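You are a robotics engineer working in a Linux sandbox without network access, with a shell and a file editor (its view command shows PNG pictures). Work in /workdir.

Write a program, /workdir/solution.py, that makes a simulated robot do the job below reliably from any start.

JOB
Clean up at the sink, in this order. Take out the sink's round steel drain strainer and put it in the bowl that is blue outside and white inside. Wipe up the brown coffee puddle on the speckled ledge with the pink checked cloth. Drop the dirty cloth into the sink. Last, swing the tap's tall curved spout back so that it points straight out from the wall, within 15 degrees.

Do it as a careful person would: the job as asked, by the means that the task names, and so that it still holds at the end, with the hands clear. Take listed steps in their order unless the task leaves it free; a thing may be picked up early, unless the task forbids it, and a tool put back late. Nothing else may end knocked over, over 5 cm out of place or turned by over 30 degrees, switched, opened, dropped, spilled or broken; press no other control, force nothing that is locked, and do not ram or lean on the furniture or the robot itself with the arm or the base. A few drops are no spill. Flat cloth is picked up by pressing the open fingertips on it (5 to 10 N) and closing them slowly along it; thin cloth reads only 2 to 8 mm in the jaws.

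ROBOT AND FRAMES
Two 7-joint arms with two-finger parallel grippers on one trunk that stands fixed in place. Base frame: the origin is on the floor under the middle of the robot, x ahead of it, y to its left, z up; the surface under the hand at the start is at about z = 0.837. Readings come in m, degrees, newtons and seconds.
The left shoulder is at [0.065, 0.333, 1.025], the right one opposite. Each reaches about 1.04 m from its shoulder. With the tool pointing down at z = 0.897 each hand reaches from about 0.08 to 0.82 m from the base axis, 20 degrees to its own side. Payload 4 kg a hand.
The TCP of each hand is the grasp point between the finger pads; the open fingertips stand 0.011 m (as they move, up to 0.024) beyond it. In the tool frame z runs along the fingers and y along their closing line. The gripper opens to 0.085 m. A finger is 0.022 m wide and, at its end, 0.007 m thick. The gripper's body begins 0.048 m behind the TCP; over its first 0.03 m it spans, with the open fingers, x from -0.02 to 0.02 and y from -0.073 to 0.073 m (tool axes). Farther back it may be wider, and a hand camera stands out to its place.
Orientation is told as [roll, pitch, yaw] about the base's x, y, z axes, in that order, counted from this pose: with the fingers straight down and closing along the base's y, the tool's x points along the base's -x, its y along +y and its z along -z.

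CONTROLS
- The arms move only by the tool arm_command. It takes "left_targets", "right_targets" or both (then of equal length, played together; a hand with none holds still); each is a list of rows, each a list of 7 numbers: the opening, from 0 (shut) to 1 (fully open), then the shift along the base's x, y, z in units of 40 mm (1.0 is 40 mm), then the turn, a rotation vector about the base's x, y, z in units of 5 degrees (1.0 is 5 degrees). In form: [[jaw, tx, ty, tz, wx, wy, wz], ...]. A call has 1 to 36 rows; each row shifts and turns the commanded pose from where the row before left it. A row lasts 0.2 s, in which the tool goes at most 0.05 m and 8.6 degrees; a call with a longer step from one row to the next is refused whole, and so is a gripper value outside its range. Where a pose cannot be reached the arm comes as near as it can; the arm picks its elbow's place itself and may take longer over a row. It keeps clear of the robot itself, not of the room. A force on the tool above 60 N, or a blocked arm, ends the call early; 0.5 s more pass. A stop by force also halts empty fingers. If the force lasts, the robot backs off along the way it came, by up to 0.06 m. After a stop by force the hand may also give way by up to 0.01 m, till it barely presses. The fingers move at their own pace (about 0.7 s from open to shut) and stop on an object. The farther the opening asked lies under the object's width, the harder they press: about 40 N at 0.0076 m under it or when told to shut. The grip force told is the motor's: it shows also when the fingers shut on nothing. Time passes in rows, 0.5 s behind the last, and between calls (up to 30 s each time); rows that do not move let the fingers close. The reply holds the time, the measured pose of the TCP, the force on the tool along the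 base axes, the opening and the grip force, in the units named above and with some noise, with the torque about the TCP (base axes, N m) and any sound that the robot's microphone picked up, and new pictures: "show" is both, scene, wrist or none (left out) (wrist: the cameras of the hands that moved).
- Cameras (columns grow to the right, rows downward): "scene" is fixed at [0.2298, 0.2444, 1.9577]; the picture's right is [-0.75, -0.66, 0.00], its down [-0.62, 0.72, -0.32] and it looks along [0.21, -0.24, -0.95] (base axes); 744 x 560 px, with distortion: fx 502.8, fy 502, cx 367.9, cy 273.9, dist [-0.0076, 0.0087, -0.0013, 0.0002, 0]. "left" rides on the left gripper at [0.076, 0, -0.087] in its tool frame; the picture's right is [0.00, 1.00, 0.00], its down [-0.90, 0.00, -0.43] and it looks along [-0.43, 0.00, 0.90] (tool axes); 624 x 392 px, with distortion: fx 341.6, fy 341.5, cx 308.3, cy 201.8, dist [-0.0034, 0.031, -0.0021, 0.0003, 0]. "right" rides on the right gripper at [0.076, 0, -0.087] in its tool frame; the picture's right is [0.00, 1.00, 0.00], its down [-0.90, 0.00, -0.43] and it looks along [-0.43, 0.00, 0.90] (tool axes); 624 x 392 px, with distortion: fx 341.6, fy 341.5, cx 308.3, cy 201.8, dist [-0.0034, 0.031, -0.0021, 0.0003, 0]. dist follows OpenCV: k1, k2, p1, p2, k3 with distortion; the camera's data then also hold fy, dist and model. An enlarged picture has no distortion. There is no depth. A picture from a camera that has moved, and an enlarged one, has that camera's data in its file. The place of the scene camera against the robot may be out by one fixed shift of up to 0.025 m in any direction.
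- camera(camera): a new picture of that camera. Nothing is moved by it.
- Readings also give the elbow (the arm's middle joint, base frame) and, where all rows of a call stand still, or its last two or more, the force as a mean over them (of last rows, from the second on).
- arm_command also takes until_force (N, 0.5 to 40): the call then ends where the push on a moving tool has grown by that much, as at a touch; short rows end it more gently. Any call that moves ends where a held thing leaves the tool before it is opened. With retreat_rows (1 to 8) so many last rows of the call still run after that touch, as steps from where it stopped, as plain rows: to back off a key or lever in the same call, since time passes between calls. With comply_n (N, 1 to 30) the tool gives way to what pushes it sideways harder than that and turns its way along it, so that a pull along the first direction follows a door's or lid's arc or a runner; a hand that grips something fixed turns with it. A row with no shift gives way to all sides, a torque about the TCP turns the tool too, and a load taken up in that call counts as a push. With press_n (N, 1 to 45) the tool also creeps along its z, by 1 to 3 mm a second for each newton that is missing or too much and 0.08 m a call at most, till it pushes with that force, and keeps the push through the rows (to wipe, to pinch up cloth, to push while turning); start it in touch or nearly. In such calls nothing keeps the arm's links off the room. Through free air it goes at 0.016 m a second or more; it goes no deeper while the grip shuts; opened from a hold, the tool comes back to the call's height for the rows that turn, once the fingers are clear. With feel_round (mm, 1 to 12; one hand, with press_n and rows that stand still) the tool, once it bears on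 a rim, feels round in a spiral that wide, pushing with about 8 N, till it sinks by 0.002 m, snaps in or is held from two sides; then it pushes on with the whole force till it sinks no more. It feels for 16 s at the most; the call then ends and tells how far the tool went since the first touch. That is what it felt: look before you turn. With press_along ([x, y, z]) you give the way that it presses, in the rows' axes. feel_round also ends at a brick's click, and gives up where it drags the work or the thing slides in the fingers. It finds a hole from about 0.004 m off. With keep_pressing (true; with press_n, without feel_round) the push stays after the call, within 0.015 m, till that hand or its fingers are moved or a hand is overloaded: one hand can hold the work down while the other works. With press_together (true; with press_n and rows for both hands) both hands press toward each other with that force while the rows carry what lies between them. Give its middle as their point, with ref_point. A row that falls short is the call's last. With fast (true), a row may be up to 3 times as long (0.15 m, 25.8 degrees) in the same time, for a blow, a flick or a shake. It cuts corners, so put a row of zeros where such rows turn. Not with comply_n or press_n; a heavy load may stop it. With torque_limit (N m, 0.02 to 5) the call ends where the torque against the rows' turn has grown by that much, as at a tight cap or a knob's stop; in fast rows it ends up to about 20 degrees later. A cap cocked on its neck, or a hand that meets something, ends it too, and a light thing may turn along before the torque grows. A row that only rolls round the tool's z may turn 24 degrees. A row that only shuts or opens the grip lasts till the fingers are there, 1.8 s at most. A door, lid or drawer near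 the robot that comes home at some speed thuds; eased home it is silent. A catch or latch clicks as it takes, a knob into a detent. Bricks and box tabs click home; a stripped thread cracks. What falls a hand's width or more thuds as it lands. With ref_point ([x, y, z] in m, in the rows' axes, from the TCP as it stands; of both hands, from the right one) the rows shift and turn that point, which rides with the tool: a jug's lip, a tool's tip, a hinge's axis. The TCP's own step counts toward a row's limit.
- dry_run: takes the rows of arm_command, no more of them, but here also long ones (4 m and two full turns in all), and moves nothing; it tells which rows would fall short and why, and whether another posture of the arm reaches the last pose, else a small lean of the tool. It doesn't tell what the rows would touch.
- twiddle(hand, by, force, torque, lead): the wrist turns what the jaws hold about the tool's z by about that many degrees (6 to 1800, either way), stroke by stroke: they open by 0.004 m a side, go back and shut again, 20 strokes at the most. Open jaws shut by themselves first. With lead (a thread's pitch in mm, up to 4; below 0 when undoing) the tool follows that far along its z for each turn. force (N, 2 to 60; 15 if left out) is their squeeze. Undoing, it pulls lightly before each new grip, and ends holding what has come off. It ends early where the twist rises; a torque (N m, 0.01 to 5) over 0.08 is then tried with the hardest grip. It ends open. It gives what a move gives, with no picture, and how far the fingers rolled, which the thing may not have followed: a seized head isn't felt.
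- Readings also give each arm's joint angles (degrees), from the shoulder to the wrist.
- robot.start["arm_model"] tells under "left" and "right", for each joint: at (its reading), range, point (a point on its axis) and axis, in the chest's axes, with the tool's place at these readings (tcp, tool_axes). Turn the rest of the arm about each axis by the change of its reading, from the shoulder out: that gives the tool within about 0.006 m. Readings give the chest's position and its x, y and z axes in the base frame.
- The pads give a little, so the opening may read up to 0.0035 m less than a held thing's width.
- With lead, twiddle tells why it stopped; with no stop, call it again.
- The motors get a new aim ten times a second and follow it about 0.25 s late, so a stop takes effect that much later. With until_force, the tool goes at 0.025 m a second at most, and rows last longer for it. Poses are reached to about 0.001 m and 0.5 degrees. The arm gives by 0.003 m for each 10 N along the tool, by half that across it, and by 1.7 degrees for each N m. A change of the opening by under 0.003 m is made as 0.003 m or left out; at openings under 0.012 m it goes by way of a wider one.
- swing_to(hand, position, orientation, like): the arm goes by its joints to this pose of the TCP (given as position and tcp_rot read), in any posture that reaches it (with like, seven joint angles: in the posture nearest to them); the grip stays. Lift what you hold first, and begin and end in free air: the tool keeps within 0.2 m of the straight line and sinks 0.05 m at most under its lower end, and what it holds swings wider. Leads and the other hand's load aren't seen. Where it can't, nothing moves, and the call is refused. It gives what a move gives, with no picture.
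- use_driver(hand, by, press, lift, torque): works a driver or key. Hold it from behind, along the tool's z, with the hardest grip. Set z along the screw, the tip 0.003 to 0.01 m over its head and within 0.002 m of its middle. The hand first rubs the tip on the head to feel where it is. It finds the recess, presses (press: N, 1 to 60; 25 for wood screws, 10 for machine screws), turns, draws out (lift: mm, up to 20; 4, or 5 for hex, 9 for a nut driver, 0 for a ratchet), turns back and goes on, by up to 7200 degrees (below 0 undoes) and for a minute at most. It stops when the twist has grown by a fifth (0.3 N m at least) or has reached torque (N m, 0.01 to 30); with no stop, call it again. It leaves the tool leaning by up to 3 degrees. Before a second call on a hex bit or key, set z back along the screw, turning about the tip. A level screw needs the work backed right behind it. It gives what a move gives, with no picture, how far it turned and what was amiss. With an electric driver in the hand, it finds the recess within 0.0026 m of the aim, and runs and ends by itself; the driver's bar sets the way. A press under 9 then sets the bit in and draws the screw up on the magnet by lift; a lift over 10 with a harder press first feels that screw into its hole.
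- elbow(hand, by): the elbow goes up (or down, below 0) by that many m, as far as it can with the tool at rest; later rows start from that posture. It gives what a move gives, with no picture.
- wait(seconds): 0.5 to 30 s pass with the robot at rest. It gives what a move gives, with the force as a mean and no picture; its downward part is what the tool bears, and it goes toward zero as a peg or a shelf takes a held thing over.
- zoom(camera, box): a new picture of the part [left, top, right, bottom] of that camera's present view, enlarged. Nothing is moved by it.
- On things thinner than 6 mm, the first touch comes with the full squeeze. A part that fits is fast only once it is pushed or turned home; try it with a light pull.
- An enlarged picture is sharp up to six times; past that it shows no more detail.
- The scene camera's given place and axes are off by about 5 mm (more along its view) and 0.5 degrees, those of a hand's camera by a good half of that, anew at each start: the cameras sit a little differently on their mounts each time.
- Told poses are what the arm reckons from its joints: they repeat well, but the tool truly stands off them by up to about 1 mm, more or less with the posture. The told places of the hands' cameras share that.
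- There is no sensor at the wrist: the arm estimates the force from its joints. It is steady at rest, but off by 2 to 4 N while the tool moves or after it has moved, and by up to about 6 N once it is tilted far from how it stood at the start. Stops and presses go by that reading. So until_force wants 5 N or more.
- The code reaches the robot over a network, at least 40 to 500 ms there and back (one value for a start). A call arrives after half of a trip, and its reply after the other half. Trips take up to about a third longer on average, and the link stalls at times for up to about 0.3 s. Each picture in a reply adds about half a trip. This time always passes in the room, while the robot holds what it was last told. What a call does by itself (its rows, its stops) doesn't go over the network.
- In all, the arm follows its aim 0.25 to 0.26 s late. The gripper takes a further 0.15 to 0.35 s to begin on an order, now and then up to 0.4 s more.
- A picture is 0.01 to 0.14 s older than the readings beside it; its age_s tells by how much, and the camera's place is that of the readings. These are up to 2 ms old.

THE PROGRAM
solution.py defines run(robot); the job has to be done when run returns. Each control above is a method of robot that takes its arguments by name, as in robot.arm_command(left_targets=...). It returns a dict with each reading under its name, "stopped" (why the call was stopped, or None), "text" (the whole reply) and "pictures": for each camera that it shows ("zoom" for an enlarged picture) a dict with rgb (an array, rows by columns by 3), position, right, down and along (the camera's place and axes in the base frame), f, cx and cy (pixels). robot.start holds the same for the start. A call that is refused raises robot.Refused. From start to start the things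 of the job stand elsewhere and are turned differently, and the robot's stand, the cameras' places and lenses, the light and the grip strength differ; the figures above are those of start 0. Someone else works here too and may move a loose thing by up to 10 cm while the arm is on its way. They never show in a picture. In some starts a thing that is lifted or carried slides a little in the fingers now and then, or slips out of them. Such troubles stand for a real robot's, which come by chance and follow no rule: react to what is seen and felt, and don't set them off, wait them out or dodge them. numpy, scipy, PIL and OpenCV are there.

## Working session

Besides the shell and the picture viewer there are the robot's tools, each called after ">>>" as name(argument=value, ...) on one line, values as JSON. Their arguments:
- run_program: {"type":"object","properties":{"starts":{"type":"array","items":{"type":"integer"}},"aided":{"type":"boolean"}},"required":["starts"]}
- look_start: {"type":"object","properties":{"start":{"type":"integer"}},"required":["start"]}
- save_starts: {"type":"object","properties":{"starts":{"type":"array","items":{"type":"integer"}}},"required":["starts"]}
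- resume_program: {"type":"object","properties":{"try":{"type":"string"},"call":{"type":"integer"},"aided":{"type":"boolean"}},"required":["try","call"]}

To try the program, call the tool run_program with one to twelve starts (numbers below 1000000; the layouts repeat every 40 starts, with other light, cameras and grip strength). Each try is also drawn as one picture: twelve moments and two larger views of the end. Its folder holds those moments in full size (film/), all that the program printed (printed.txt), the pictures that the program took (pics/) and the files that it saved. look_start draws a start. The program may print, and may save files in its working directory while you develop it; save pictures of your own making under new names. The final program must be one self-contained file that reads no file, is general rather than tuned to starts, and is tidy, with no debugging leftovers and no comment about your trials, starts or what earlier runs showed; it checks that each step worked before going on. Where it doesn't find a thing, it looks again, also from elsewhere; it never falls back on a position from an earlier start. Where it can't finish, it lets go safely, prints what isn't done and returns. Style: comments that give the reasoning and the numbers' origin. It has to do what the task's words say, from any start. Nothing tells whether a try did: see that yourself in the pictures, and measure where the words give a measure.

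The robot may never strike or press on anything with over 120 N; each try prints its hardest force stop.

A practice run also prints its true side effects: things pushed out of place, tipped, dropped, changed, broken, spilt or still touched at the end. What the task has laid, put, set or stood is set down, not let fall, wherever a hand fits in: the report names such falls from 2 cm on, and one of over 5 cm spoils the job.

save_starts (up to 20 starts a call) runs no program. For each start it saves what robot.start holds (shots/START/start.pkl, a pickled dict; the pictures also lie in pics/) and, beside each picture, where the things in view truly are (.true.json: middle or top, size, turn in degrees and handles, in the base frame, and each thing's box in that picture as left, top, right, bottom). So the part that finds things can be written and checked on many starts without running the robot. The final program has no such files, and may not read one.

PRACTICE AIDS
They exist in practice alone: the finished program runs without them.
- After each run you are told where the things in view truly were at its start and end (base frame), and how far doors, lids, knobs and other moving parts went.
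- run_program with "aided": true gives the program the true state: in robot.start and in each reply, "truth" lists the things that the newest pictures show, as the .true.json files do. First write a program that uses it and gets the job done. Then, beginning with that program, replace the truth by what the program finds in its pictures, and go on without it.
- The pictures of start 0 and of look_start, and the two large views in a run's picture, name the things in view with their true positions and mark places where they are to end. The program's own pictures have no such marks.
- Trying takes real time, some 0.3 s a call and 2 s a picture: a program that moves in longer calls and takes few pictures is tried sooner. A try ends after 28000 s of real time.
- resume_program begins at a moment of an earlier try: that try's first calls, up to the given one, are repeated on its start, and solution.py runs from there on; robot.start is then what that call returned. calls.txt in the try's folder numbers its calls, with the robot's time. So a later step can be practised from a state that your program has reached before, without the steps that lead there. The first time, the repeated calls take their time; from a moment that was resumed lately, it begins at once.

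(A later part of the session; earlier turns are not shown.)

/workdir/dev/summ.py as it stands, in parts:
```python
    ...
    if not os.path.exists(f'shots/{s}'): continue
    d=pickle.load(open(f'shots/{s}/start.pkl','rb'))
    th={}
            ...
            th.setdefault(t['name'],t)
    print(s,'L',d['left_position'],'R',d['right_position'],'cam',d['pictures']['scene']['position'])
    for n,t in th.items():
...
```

```bash
cd /workdir; cat > dev/summ2.py <<'E'
import json,pickle,sys,os
import numpy as np
for s in range(40):
    d=pickle.load(open(f'shots/{s}/start.pkl','rb'))
    th={}
    for c in ['scene','left','right']:
        for t in json.load(open(f'shots/{s}/pics/000_{c}.true.json'))['things']:
            th.setdefault(t['name'],t)
    g=lambda n,k: th[n][k] if n in th else None
    print(s,'str',g('sink strainer','centre'),'bowl',g('cereal bowl','centre'),'cloth',g('checked cloth','centre'),'tap',g('tap spout','now'),[n for n in th if n not in('sink strainer','cereal bowl','checked cloth','tap spout','sink')], np.round(d['pictures']['scene']['position'],2))
E
python3 dev/summ2.py
cat > dev/mont.py <<'E'
import pickle,sys,cv2,numpy as np
def mont(ims,cols,path):
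    h,w=ims[0].shape[:2]
    while len(ims)%cols: ims.append(np.zeros_like(ims[0]))
    M=np.vstack([np.hstack(ims[i:i+cols]) for i in range(0,len(ims),cols)])
    cv2.imwrite(path,M[...,::-1])
if __name__=='__main__':
    for k in range(0,40,6):
        ims=[]
        for s in range(k,min(k+6,40)):
            d=pickle.load(open(f'shots/{s}/start.pkl','rb'))
            im=d['pictures']['scene']['rgb'].copy()
            im=cv2.resize(im,(744,560))
            cv2.putText(im,str(s),(10,30),0,1,(255,255,0),2)
            ims.append(im)
        mont(ims,3,f'dev/scene_{k}.jpg')
E
python3 dev/mont.py
```

```text
0 str [0.793, 0.251, 0.62] bowl [0.273, -0.178, 0.871] cloth [0.562, 0.163, 0.847] tap 45.0 [] [0.23 0.24 1.96]
1 str [0.793, 0.301, 0.62] bowl [0.361, -0.088, 0.871] cloth [0.562, 0.213, 0.847] tap 45.0 [] [0.19 0.15 1.9 ]
2 str [0.843, 0.301, 0.62] bowl [0.449, -0.216, 0.871] cloth [0.612, 0.213, 0.847] tap None [] [0.53 0.04 1.98]
3 str [0.793, 0.201, 0.62] bowl [0.441, -0.149, 0.871] cloth [0.562, 0.113, 0.847] tap 45.0 [] [0.32 0.14 1.93]
4 str [0.793, 0.201, 0.62] bowl [0.325, -0.325, 0.871] cloth [0.562, 0.113, 0.847] tap 45.0 [] [ 0.06 -0.15  2.26]
5 str [0.793, 0.201, 0.62] bowl [0.338, -0.38, 0.871] cloth [0.562, 0.113, 0.847] tap None [] [ 0.44 -0.22  2.  ]
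6 str [0.793, 0.251, 0.62] bowl [0.404, -0.152, 0.871] cloth [0.562, 0.163, 0.847] tap 45.0 [] [0.02 0.16 2.2 ]
7 str [0.793, 0.201, 0.62] bowl [0.342, -0.074, 0.871] cloth [0.562, 0.113, 0.847] tap 45.0 [] [0.32 0.34 1.91]
8 str [0.843, 0.251, 0.62] bowl [0.51, -0.128, 0.871] cloth [0.612, 0.163, 0.847] tap 45.0 [] [ 0.38 -0.12  1.92]
9 str [0.793, 0.251, 0.62] bowl [0.441, -0.127, 0.871] cloth [0.562, 0.163, 0.847] tap None [] [0.59 0.26 1.95]
10 str [0.793, 0.251, 0.62] bowl [0.298, -0.01, 0.871] cloth [0.562, 0.163, 0.847] tap 45.0 [] [0.32 0.1  1.96]
11 str [0.843, 0.301, 0.62] bowl [0.45, -0.199, 0.871] cloth [0.612, 0.213, 0.847] tap 45.0 [] [0.41 0.07 1.96]
12 str [0.793, 0.301, 0.62] bowl [0.367, -0.054, 0.871] cloth [0.562, 0.213, 0.847] tap 45.0 [] [0.24 0.07 1.9 ]
13 str [0.793, 0.301, 0.62] bowl [0.375, -0.253, 0.871] cloth [0.562, 0.213, 0.847] tap 45.0 [] [ 0.34 -0.11  1.97]
14 str [0.793, 0.201, 0.62] bowl [0.369, 0.006, 0.871] cloth [0.562, 0.113, 0.847] tap 45.0 [] [ 0.08 -0.05  2.19]
15 str [0.793, 0.251, 0.62] bowl [0.287, 0.048, 0.871] cloth [0.562, 0.163, 0.847] tap 45.0 [] [0.18 0.12 1.92]
16 str [0.793, 0.251, 0.62] bowl [0.324, -0.288, 0.871] cloth [0.562, 0.163, 0.847] tap 45.0 [] [0.16 0.08 1.94]
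17 str [0.843, 0.251, 0.62] bowl [0.387, -0.17, 0.871] cloth [0.612, 0.163, 0.847] tap 45.0 [] [ 0.39 -0.17  1.93]
18 str [0.793, 0.201, 0.62] bowl [0.353, -0.25, 0.871] cloth [0.562, 0.113, 0.847] tap 45.0 [] [ 0.31 -0.05  1.95]
19 str [0.793, 0.251, 0.62] bowl [0.325, 0.033, 0.871] cloth [0.562, 0.163, 0.847] tap None [] [0.49 0.28 1.96]
20 str [0.793, 0.251, 0.62] bowl [0.456, -0.074, 0.871] cloth [0.562, 0.163, 0.847] tap 45.0 [] [ 0.34 -0.18  1.89]
21 str [0.793, 0.251, 0.62] bowl [0.401, -0.022, 0.871] cloth [0.562, 0.163, 0.847] tap 45.0 [] [0.3  0.41 1.88]
22 str [0.793, 0.301, 0.62] bowl [0.434, -0.271, 0.871] cloth [0.562, 0.213, 0.847] tap 45.0 [] [ 0.3  -0.05  1.95]
23 str [0.793, 0.251, 0.62] bowl [0.471, -0.168, 0.871] cloth [0.562, 0.163, 0.847] tap 45.0 [] [0.36 0.24 1.94]
24 str [0.793, 0.251, 0.62] bowl [0.312, -0.122, 0.871] cloth [0.562, 0.163, 0.847] tap 45.0 [] [ 0.26 -0.05  1.94]
25 str [0.793, 0.301, 0.62] bowl [0.304, -0.119, 0.871] cloth [0.562, 0.213, 0.847] tap 45.0 [] [0.2  0.02 1.94]
26 str [0.843, 0.301, 0.62] bowl [0.422, -0.009, 0.871] cloth [0.612, 0.213, 0.847] tap None [] [0.5  0.25 1.94]
27 str [0.793, 0.251, 0.62] bowl [0.356, -0.237, 0.871] cloth [0.562, 0.163, 0.847] tap 45.0 [] [ 0.15 -0.16  2.26]
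28 str [0.793, 0.201, 0.62] bowl [0.301, -0.09, 0.871] cloth [0.562, 0.113, 0.847] tap 45.0 [] [ 0.23 -0.09  1.92]
29 str [0.793, 0.301, 0.62] bowl [0.377, -0.063, 0.871] cloth [0.562, 0.213, 0.847] tap 45.0 [] [0.04 0.05 2.2 ]
30 str [0.843, 0.301, 0.62] bowl [0.415, -0.229, 0.871] cloth [0.612, 0.213, 0.847] tap 45.0 [] [ 0.31 -0.11  1.94]
31 str [0.793, 0.301, 0.62] bowl [0.378, -0.216, 0.871] cloth [0.562, 0.213, 0.847] tap 45.0 [] [0.3  0.27 1.94]
32 str [0.793, 0.301, 0.62] bowl [0.319, -0.166, 0.871] cloth [0.562, 0.213, 0.847] tap 45.0 [] [0.23 0.17 1.95]
33 str [0.793, 0.251, 0.62] bowl [0.369, -0.019, 0.871] cloth [0.562, 0.163, 0.847] tap 45.0 [] [0.09 0.23 2.21]
34 str [0.793, 0.251, 0.62] bowl [0.289, -0.242, 0.871] cloth [0.562, 0.163, 0.847] tap None [] [0.44 0.15 2.01]
35 str [0.793, 0.251, 0.62] bowl [0.44, -0.006, 0.871] cloth [0.562, 0.163, 0.847] tap 45.0 [] [0.23 0.11 1.89]
36 str [0.843, 0.251, 0.62] bowl [0.395, -0.323, 0.871] cloth [0.612, 0.163, 0.847] tap 45.0 [] [ 0.33 -0.17  1.96]
37 str [0.793, 0.251, 0.62] bowl [0.375, -0.198, 0.871] cloth [0.562, 0.163, 0.847] tap 45.0 [] [0.36 0.31 1.92]
38 str [0.793, 0.251, 0.62] bowl [0.355, 0.061, 0.871] cloth [0.562, 0.163, 0.847] tap 45.0 [] [0.29 0.07 1.91]
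39 str [0.843, 0.251, 0.62] bowl [0.407, -0.344, 0.871] cloth [0.612, 0.163, 0.847] tap 45.0 [] [ 0.19 -0.09  1.92]
```

View /workdir/dev/scene_0.jpg

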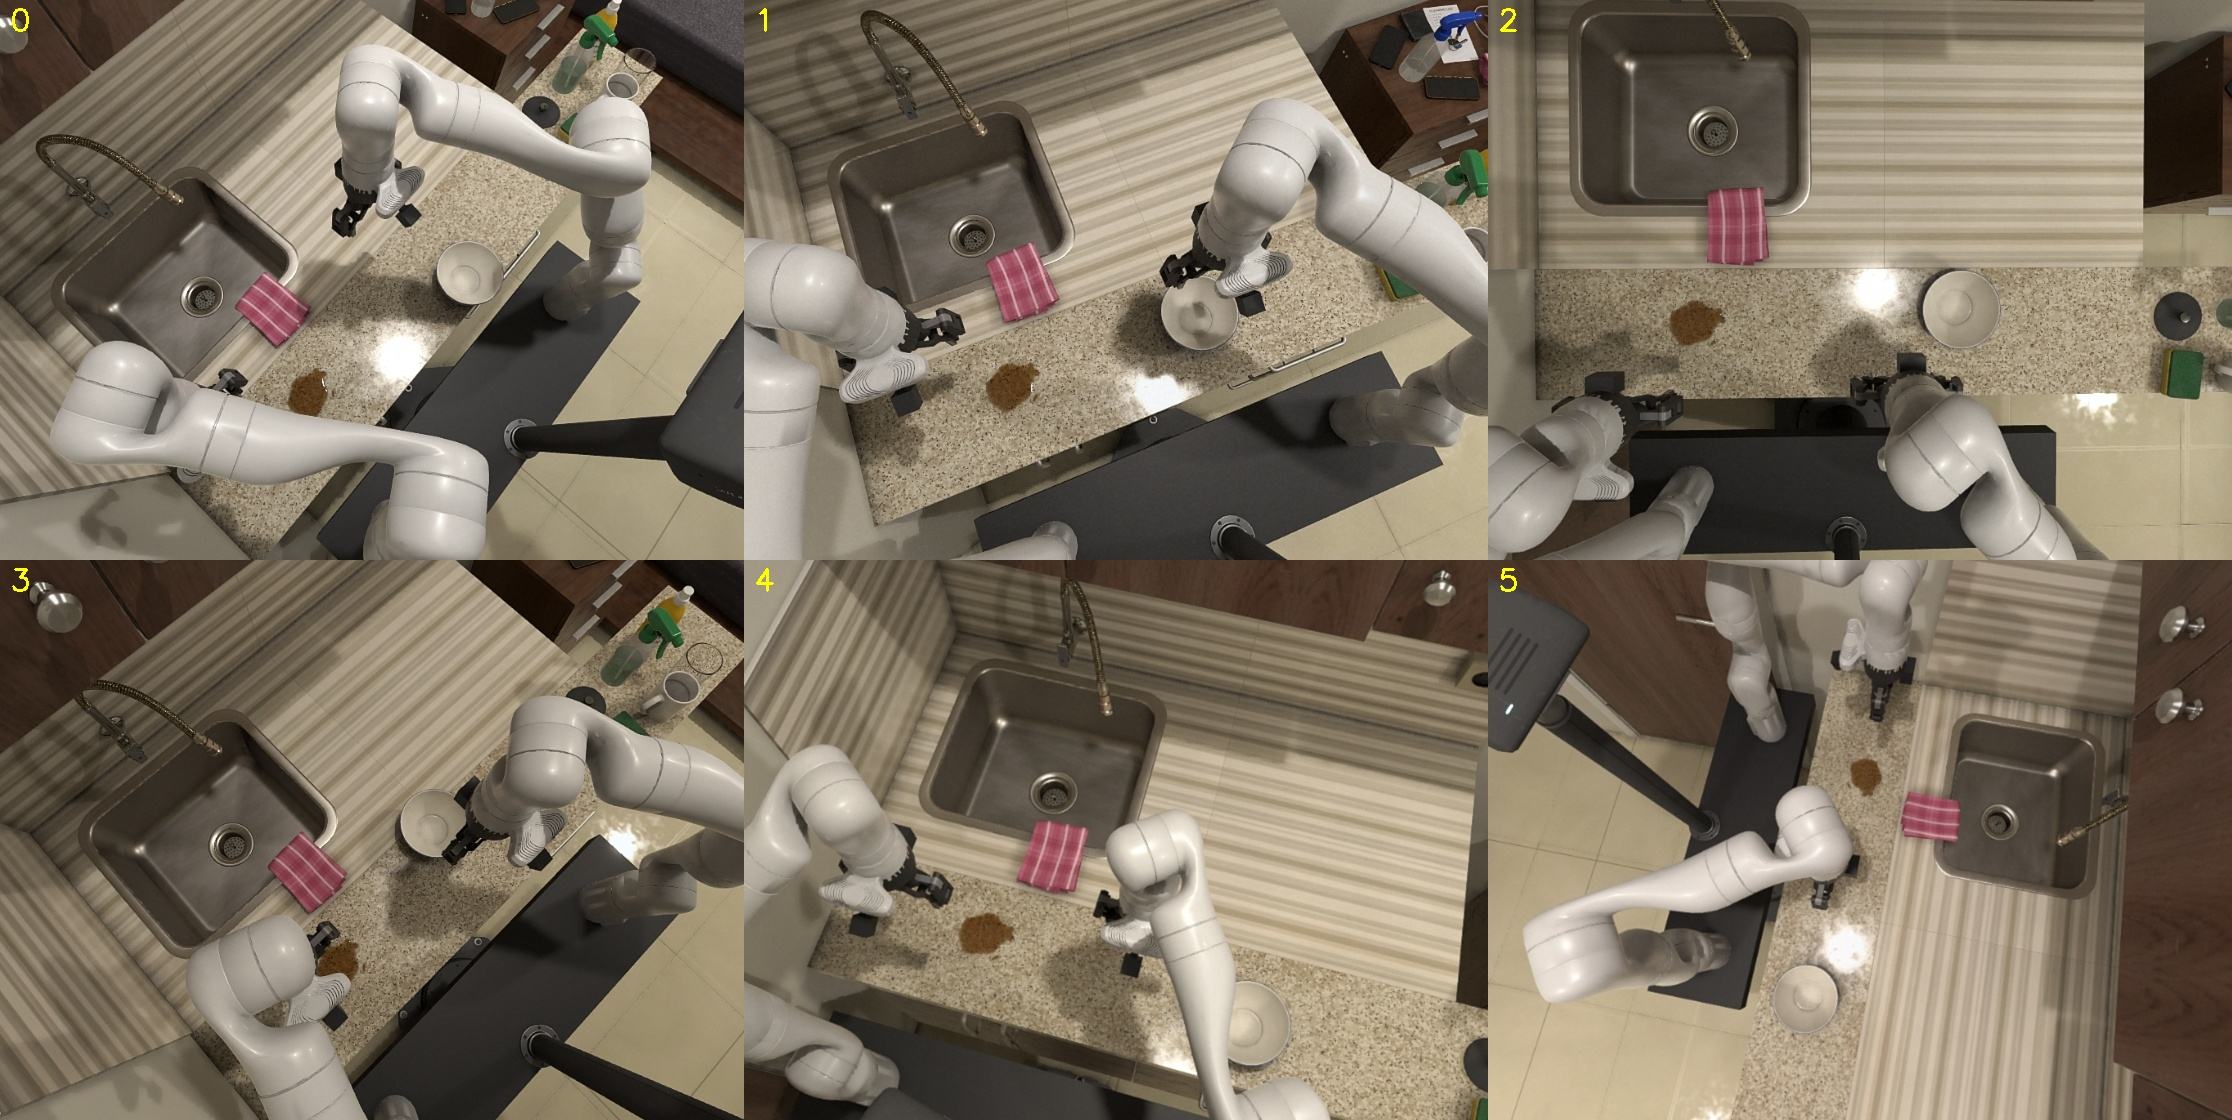

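View /workdir/dev/scene_6.jpg

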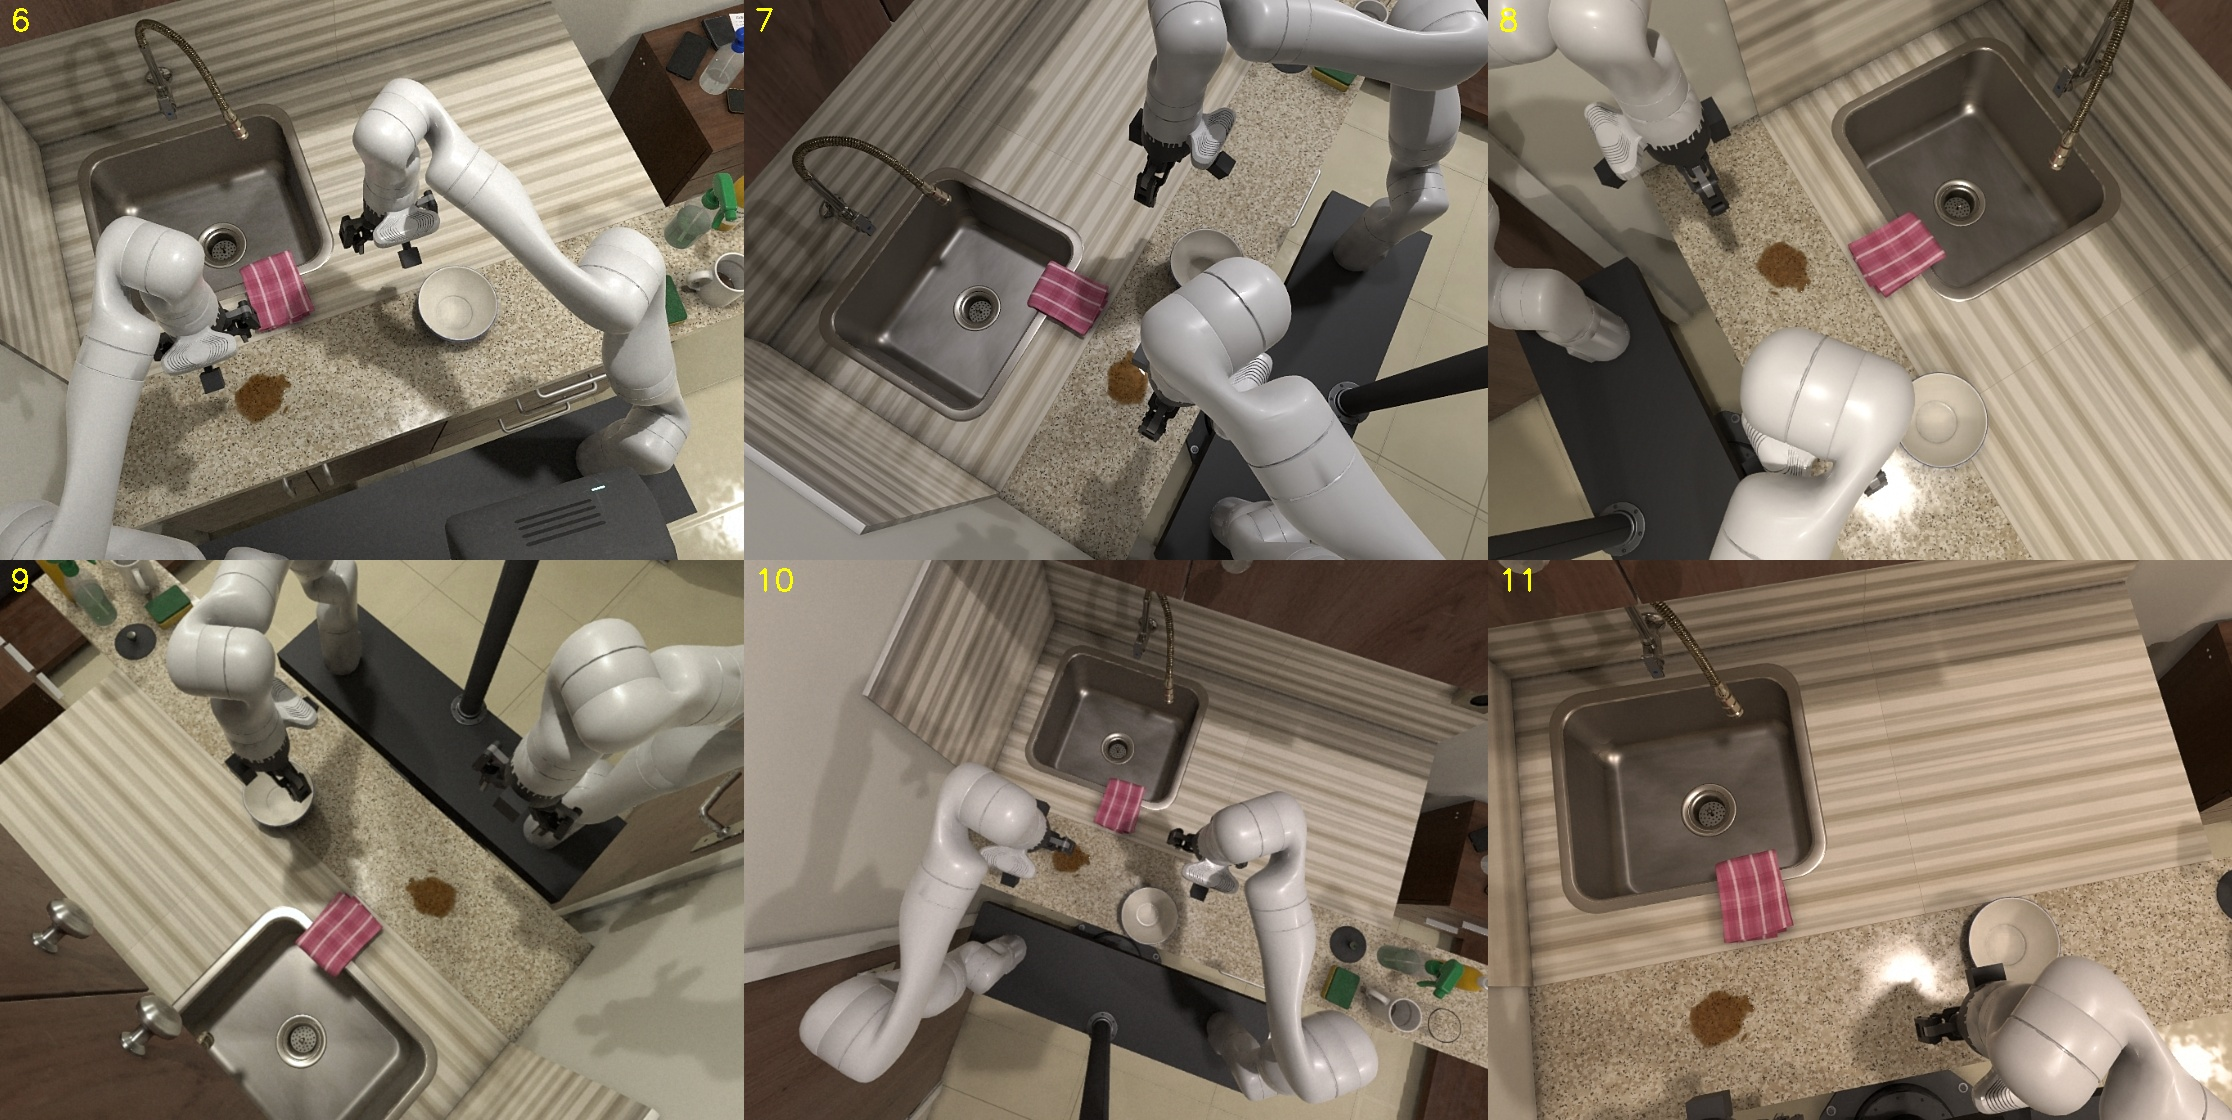

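View /workdir/dev/scene_12.jpg

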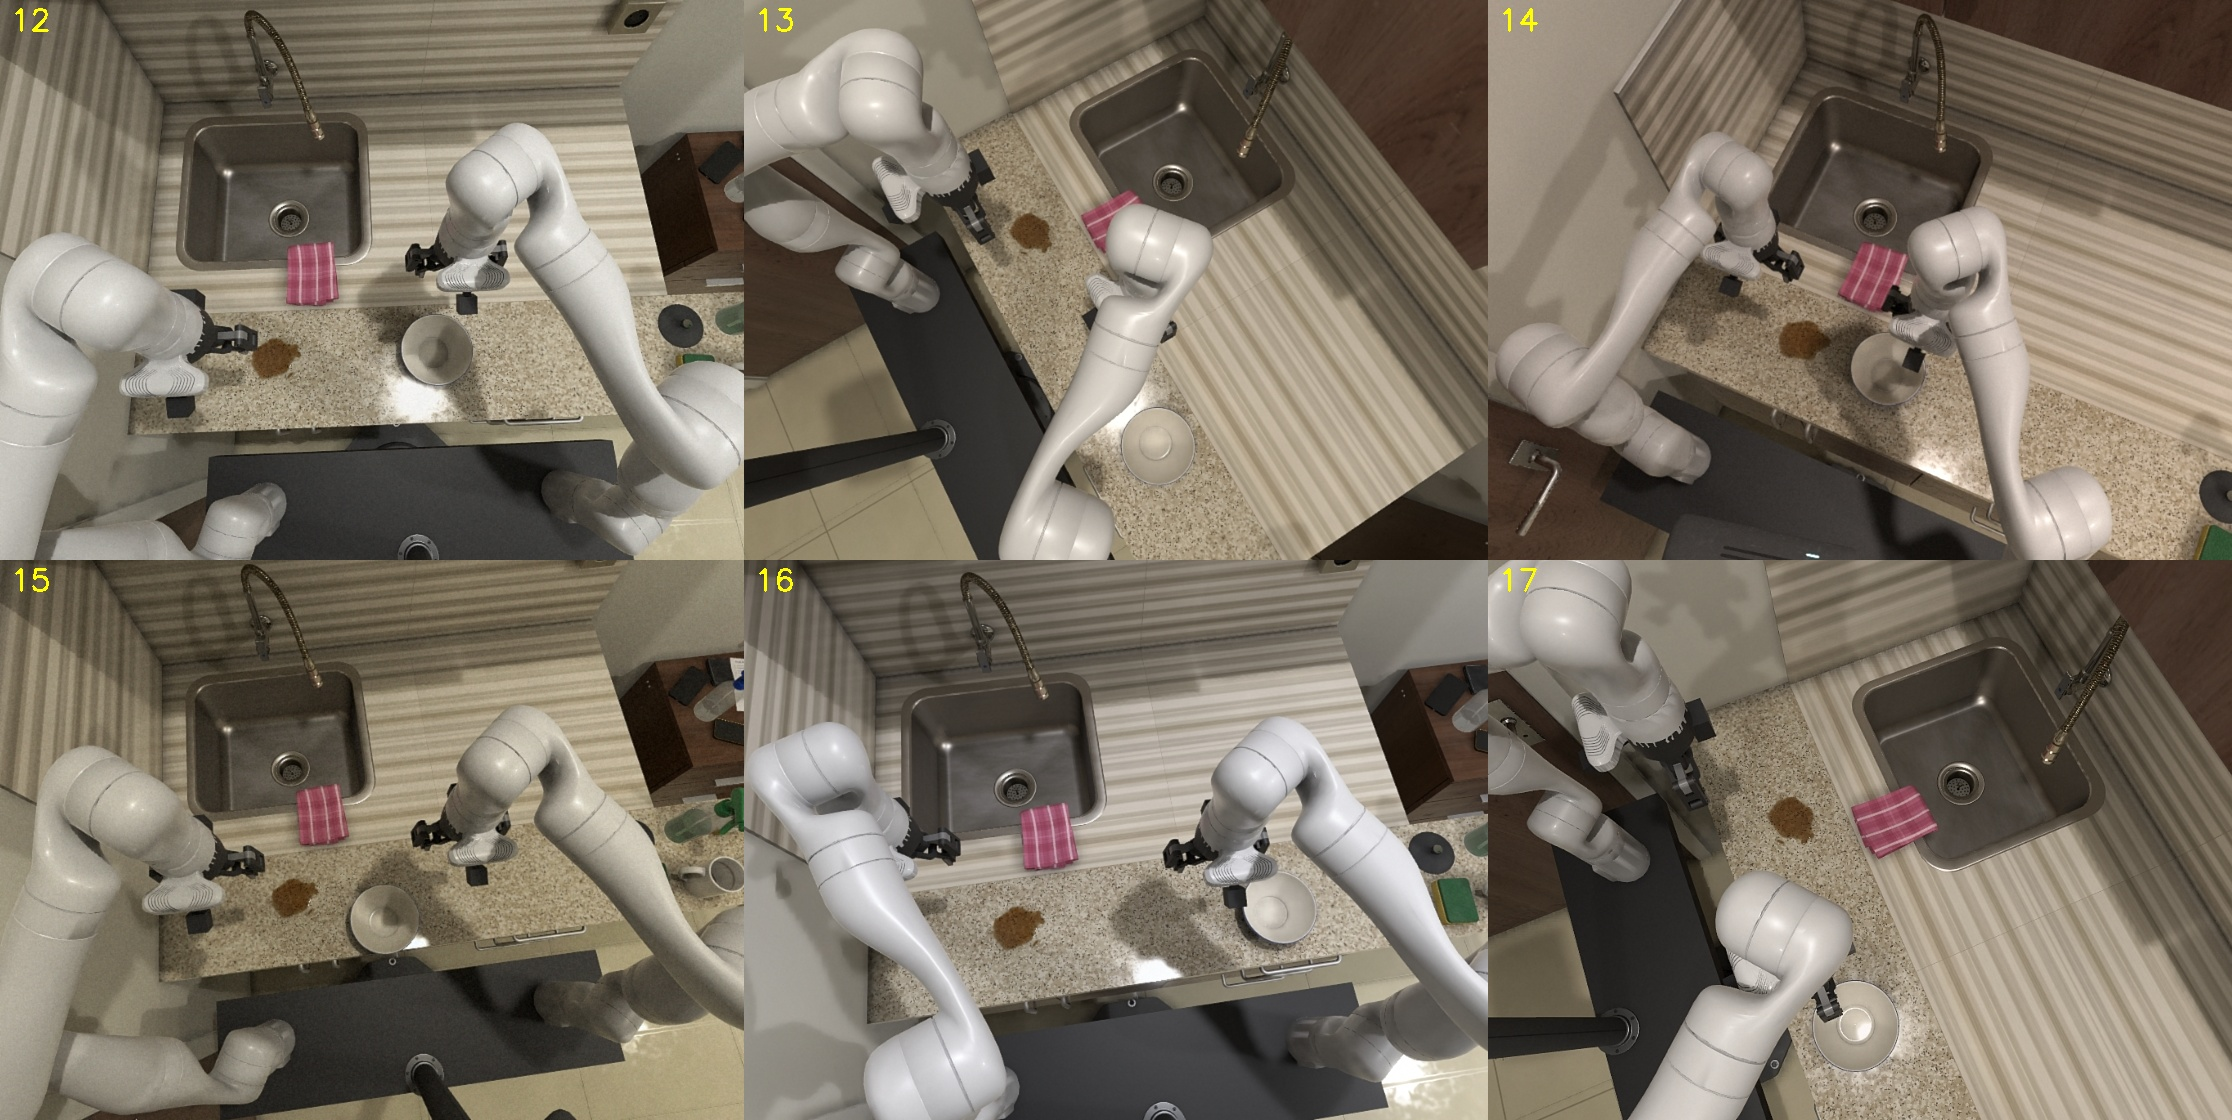

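>>> look_start(start=8)

```text
clock: 0.0
left_position: [0.3677, 0.2762, 1.2016]
left_tcp_rot: [0.0, 0.0, 0.0]
left_force: [0.0, 0.0, 0.0]
left_ft_torque: [0.0, 0.0, 0.0]
left_finger_gap: 0.0852
left_gripper_force: 0.0
left_joint angles: [-58.3, 18.5, -95.8, 75.7, 19.1, 105.4, 147.4]
left_elbow: [0.1169, 0.4449, 1.4259]
right_position: [0.3668, -0.0821, 1.2118]
right_tcp_rot: [0.0, 0.0, 0.0]
right_force: [0.0, 0.0, 0.0]
right_ft_torque: [0.0, 0.0, 0.0]
right_finger_gap: 0.0852
right_gripper_force: 0.0
right_joint angles: [38.3, 12.7, -0.7, 61.5, 0.2, 105.8, 141.1]
right_elbow: [0.1359, -0.277, 1.435]
chest position: [0.0, 0.0, 1.0248]
chest axes: [[1.0, -0.0002, 0.0], [0.0002, 1.0, 0.0], [0.0, 0.0, 1.0]]
pictures: runs/003_start8/pics/000_scene.png, runs/003_start8/pics/000_right.png, runs/003_start8/pics/000_left.png
```

```bash
cd /workdir; cat > solution.py <<'E'
import numpy as np, cv2
def proj(c,p):
    d=np.asarray(p)-c['position']
    return np.array([c['cx']+c['f']*(d@c['right'])/(d@c['along']), c['cy']+c['f']*(d@c['down'])/(d@c['along'])])
def run(robot):
    c=robot.start['pictures']['scene']
    T={t['name']:t for t in robot.start['truth']} if isinstance(robot.start['truth'],list) else robot.start['truth']
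    print(robot.start['truth'])
    s=np.array(T['sink']['top'])
    for name,p,r in [('strainer',s+[0,0,-0.02],45),('tap',s+[0.15,-0.05,0.45],110),('cloth',s+[-0.23,-0.09,0.2],60)]:
        u,v=proj(c,p)
        box=[int(max(0,u-r*1.33)),int(max(0,v-r)),int(u+r*1.33),int(v+r)]
        z=robot.zoom(camera='scene',box=box)
        print(name,box,z['text'],{k:v for k,v in z['pictures']['zoom'].items() if k!='rgb'},z['pictures']['zoom']['rgb'].shape)
    r=robot.dry_run(left_targets=[[1,0,0,0,0,0,0],[1,9.5,-2.5,0,0,-3,0],[1,0,0,-13.8,0,0,0]])
    print(r)
E
```

```text
(no output)
```

>>> run_program(starts=[12], aided=true)

```text
start 12: the program ran to its end; ended at 0 s after 4 calls; force stops 0; side effects: none; picture: runs/004_start12/film.png
truly, at the start (base frame, m): sink strainer middle [0.793, 0.301, 0.62], turned -78.0 degrees; cereal bowl middle [0.367, -0.054, 0.871], turned -15.0 degrees; checked cloth middle [0.562, 0.213, 0.847], its own corners [[0.491, 0.163, 0.848], [0.487, 0.245, 0.842], [0.487, 0.247, 0.855], [0.484, 0.18, 0.852]], 19% lying open; sink top [0.789, 0.304, 0.643], turned -90.0 degrees; tap spout middle [0.999, 0.303, 1.075], turned to 45.0 degrees (shut 0.0, open 60.0)
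truly, at the end (base frame, m): sink strainer middle [0.793, 0.301, 0.62], turned -78.0 degrees; cereal bowl middle [0.367, -0.054, 0.871], turned -15.0 degrees; checked cloth middle [0.562, 0.213, 0.847], its own corners [[0.491, 0.163, 0.848], [0.487, 0.245, 0.842], [0.487, 0.247, 0.855], [0.484, 0.18, 0.852]], 19% lying open; sink top [0.789, 0.304, 0.643], turned -90.0 degrees; tap spout middle [0.999, 0.303, 1.075], turned to 45.0 degrees (shut 0.0, open 60.0)
truly, parts that move: tap spout turns from 0 (shut) to 60 (open) degrees: 45 at the start, 45 to 45 on the way, 45 at the end
304, 0.643], 'size': [0.34, 0.29], 'yaw': -90.0}, {'name': 'tap spout', 'centre': [0.999, 0.303, 1.075], 'handles': [[1.0, 0.304, 1.061]], 'moves': 'turns', 'axis': [0.0, 0.0, 1.0], 'pivot': [1.0, 0.304, 0.981], 'now': 45.0, 'shut_open': [0.0, 60.0]}]
strainer [219, 179, 339, 269] 6.19 times; it has an f, cx and cy of its own {'position': array([0.2411, 0.0712, 1.9012]), 'right': array([-0.0452, -0.999 ,  0.    ]), 'down': array([-0.9559,  0.0432, -0.2905]), 'along': array([ 0.2902, -0.0131, -0.9569]), 'f': 2945.1, 'cx': 922.9, 'cy': 591.3, 'age_s': 0.067} (564, 744, 3)
tap [116, 0, 409, 176] 2.54 times; it has an f, cx and cy of its own {'position': array([0.2411, 0.0712, 1.9012]), 'right': array([-0.0452, -0.999 ,  0.    ]), 'down': array([-0.9559,  0.0432, -0.2905]), 'along': array([ 0.2902, -0.0131, -0.9569]), 'f': 1206.1, 'cx': 639.6, 'cy': 731.0, 'age_s': 0.08} (564, 744, 3)
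cloth [220, 218, 379, 338] 4.67 times; it has an f, cx and cy of its own {'position': array([0.2411, 0.0712, 1.9012]), 'right': array([-0.0452, -0.999 ,  0.    ]), 'down': array([-0.9559,  0.0432, -0.2905]), 'along': array([ 0.2902, -0.0131, -0.9569]), 'f': 2222.5, 'cx': 691.9, 'cy': 262.6, 'age_s': 0.114} (564, 744, 3)
{'stopped': None, 'text': 'left hand would fall short: row 2, 3 (row 2: joint 6 at its end (1 is at the shoulder); short by 0.071 m and 3.0 degrees; another posture of the arm reaches the last pose)', 'left hand would fall short': 'row 2, 3 (row 2: joint 6 at its end (1 is at the shoulder); short by 0.071 m and 3.0 degrees; another posture of the arm reaches the last pose)', 'truth': [{'name': 'sink strainer', 'centre': [0.793, 0.301, 0.62], 'size': [0.086, 0.086, 0.037], 'yaw': -78.0, 'tilt': 0, 'foot_top_z': [0.602, 0.638]}, {'name': 'cereal bowl', 'centre': [0.367, -0.054, 0.871], 'size': [0.15, 0.148, 0.068], 'yaw': -15.0, 'tilt': 0, 'foot_top_z': [0.837, 0.905]}, {'name': 'checked cloth', 'centre': [0.562, 0.213, 0.847], 'corners': [[0.635, 0.161, 0.849], [0.623, 0.268, 0.85], [0.49, 0.267, 0.86], [0.499, 0.152, 0.84]], 'top_z': 0.861, 'own_corners': [[0.491, 0.163, 0.848], [0.487, 0.245, 0.842], [0.487, 0.247, 0.855], [0.484, 0.18, 0.852]], 'lies_open': 0.19}, {'name': 'sink', 'top': [0.789, 0.304, 0.643], 'size': [0.34, 0.29], 'yaw': -90.0}, {'name': 'tap spout', 'centre': [0.999, 0.303, 1.075], 'handles': [[1.0, 0.304, 1.061]], 'moves': 'turns', 'axis': [0.0, 0.0, 1.0], 'pivot': [1.0, 0.304, 0.981], 'now': 45.0, 'shut_open': [0.0, 60.0]}], 'pictures': {}}
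```

```bash
cd /workdir; ls -R runs/004_start12; cat runs/004_start12/calls.txt; python3 -c "
import cv2,glob,numpy as np
f=sorted(glob.glob('runs/004_start12/pics/*zoom*.png'))
cv2.imwrite('dev/a.jpg',np.hstack([cv2.imread(x) for x in f]))"
```

```text
runs/004_start12:
calls.txt
film
film.png
pics
printed.txt
solution.py

runs/004_start12/film:
00_0s.png
01_0s.png
02_0s.png
03_0s.png
04_0s.png
05_0s.png
06_0s.png
07_0s.png
08_0s.png
09_0s.png
10_0s.png
11_0s.png

runs/004_start12/pics:
000_left.json
000_left.png
000_right.json
000_right.png
000_scene.json
000_scene.png
001_zoom.json
001_zoom.png
002_zoom.json
002_zoom.png
003_zoom.json
003_zoom.png
1 0.1 s zoom
2 0.1 s zoom
3 0.2 s zoom
4 0.3 s dry_run
```

View /workdir/dev/a.jpg

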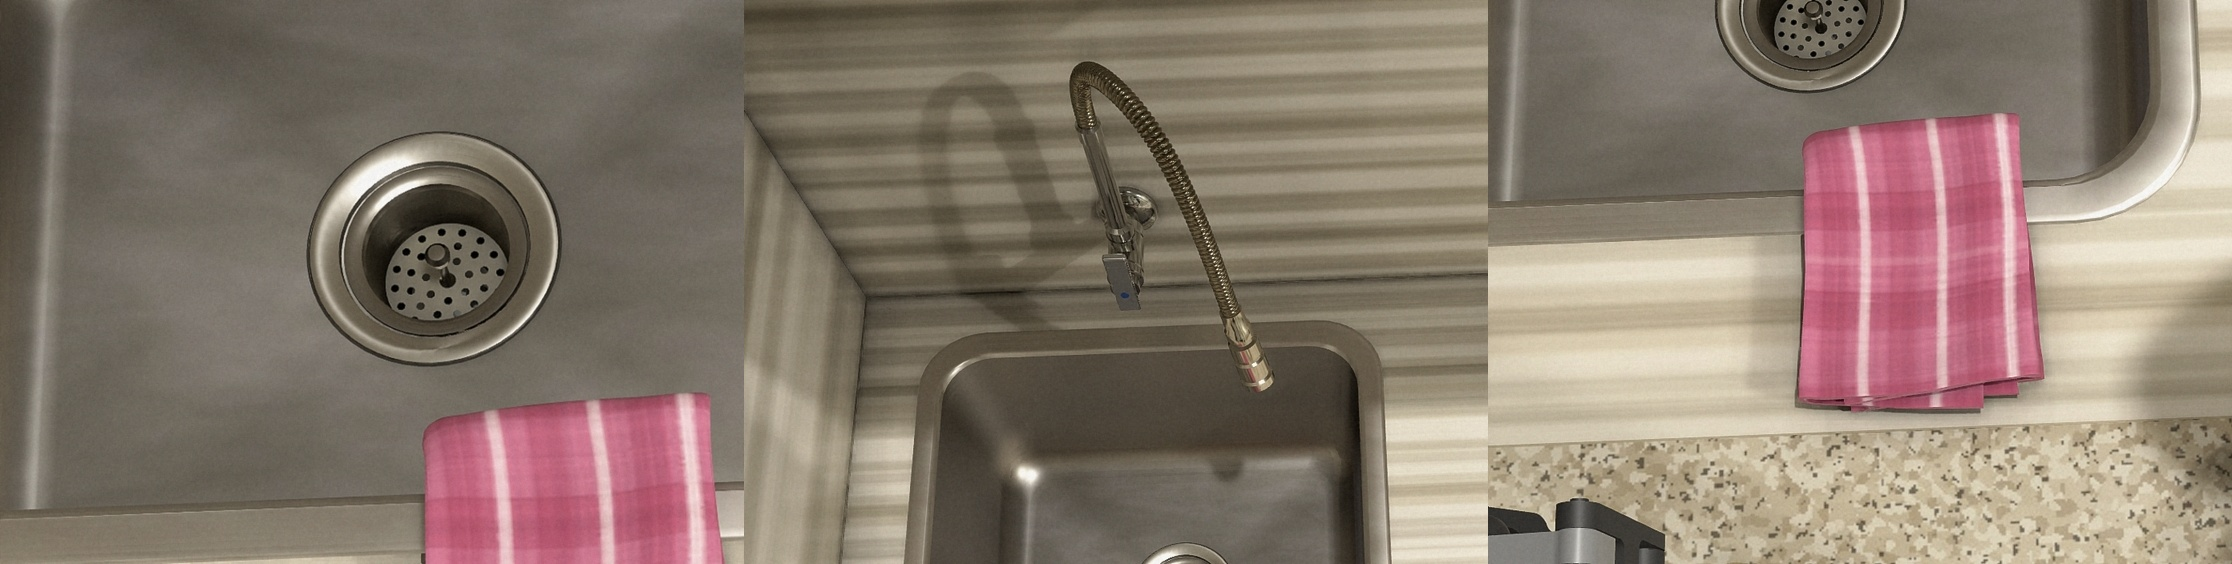

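```bash
cd /workdir; cat > dev/geo.py <<'E'
import pickle,json,cv2,numpy as np
def load(s): 
    d=pickle.load(open(f'/workdir/shots/{s}/start.pkl','rb'))
    th={}
    for c in ['scene','left','right']:
        for t in json.load(open(f'/workdir/shots/{s}/pics/000_{c}.true.json'))['things']:
            th.setdefault(t['name'],t)
    return d,th
def loadpic(p):
    c=json.load(open(p.replace('.png','.json')))
    for k in('position','right','down','along','dist'):
        if k in c: c[k]=np.array(c[k])
    c['rgb']=cv2.imread(p)[...,::-1].copy()
    return c
def proj(c,P):
    d=np.asarray(P,float)-c['position']
    z=d@c['along']; x=d@c['right']/z; y=d@c['down']/z
    if 'dist' in c:
        k1,k2,p1,p2,k3=c['dist']; r=x*x+y*y; g=1+k1*r+k2*r*r+k3*r**3
        x,y=x*g+2*p1*x*y+p2*(r+2*x*x), y*g+p1*(r+2*y*y)+2*p2*x*y
    return np.stack([c['cx']+c['f']*x,c['cy']+c.get('fy',c['f'])*y],-1)
def ray(c,uv):
    K=np.array([[c['f'],0,c['cx']],[0,c.get('fy',c['f']),c['cy']],[0,0,1.]])
    n=cv2.undistortPoints(np.array(uv,float).reshape(-1,1,2),K,np.array(c.get('dist',np.zeros(5)),float)).reshape(-1,2)
    d=n[:,:1]*c['right']+n[:,1:]*c['down']+c['along']
    return d/np.linalg.norm(d,axis=1,keepdims=True)
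def onz(c,uv,z):
    d=ray(c,uv); return c['position']+d*((z-c['position'][2])/d[:,2:])
def tri(obs):
    A=np.zeros((3,3));b=np.zeros(3)
    for p,d in obs:
        M=np.eye(3)-np.outer(d,d);A+=M;b+=M@p
    x=np.linalg.solve(A,b)
    return x,[round(float(np.linalg.norm(np.cross(x-p,d))),4) for p,d in obs]
def ortho(c,x0,x1,y0,y1,z,res):
    xs=np.arange(x1,x0,-res); ys=np.arange(y1,y0,-res)
    P=np.stack(np.broadcast_arrays(xs[:,None],ys[None,:],z),-1)
    uv=proj(c,P).astype(np.float32)
    return cv2.remap(c['rgb'],uv[...,0],uv[...,1],cv2.INTER_LINEAR)
E
cat > dev/t1.py <<'E'
import sys; sys.path.insert(0,'dev')
from geo import *
from mont import mont
ims=[]
for s in [2,5,9,10,12,17]:
    d,th=load(s); S=th['sink']['top']
    im=ortho(d['pictures']['scene'],S[0]-.65,S[0]+.35,S[1]-1.05,S[1]+.4,.837,.002)
    for k in np.arange(-.6,.35,.1):
        r=int(round((.35-k)/.002)); im[r,::4]=(0,255,255); cv2.putText(im,'%.1f'%k,(0,r),0,.4,(255,255,0))
    for k in np.arange(-1.,.4,.1):
        r=int(round((.4-k)/.002)); im[::4,r]=(0,255,255); cv2.putText(im,'%.1f'%k,(r,10),0,.4,(255,255,0))
    ims.append(im[:500,:725])
mont(ims,3,'dev/a.jpg')
# spout tip
obs=[]
for s,uv in [(12,(319,136)),(0,(182,203)),(2,(1746-1488,57)),(5,(2059-1488,843-560)),(8,(2056-1488,164)),(13,(1242-744,155)),(7,(950-744,203)),(17,(2047-1488,761-560))]:
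    d,th=load(s); S=np.array(th['sink']['top'])*[1,1,0]; c=d['pictures']['scene']
    obs.append((c['position']-S,ray(c,[uv])[0]))
print(tri(obs))
E
python3 dev/t1.py
```

```text
(array([ 0.06068054, -0.12702622,  0.97930812]), [0.0243, 0.0125, 0.0199, 0.0104, 0.0284, 0.014, 0.0154, 0.0198])
```

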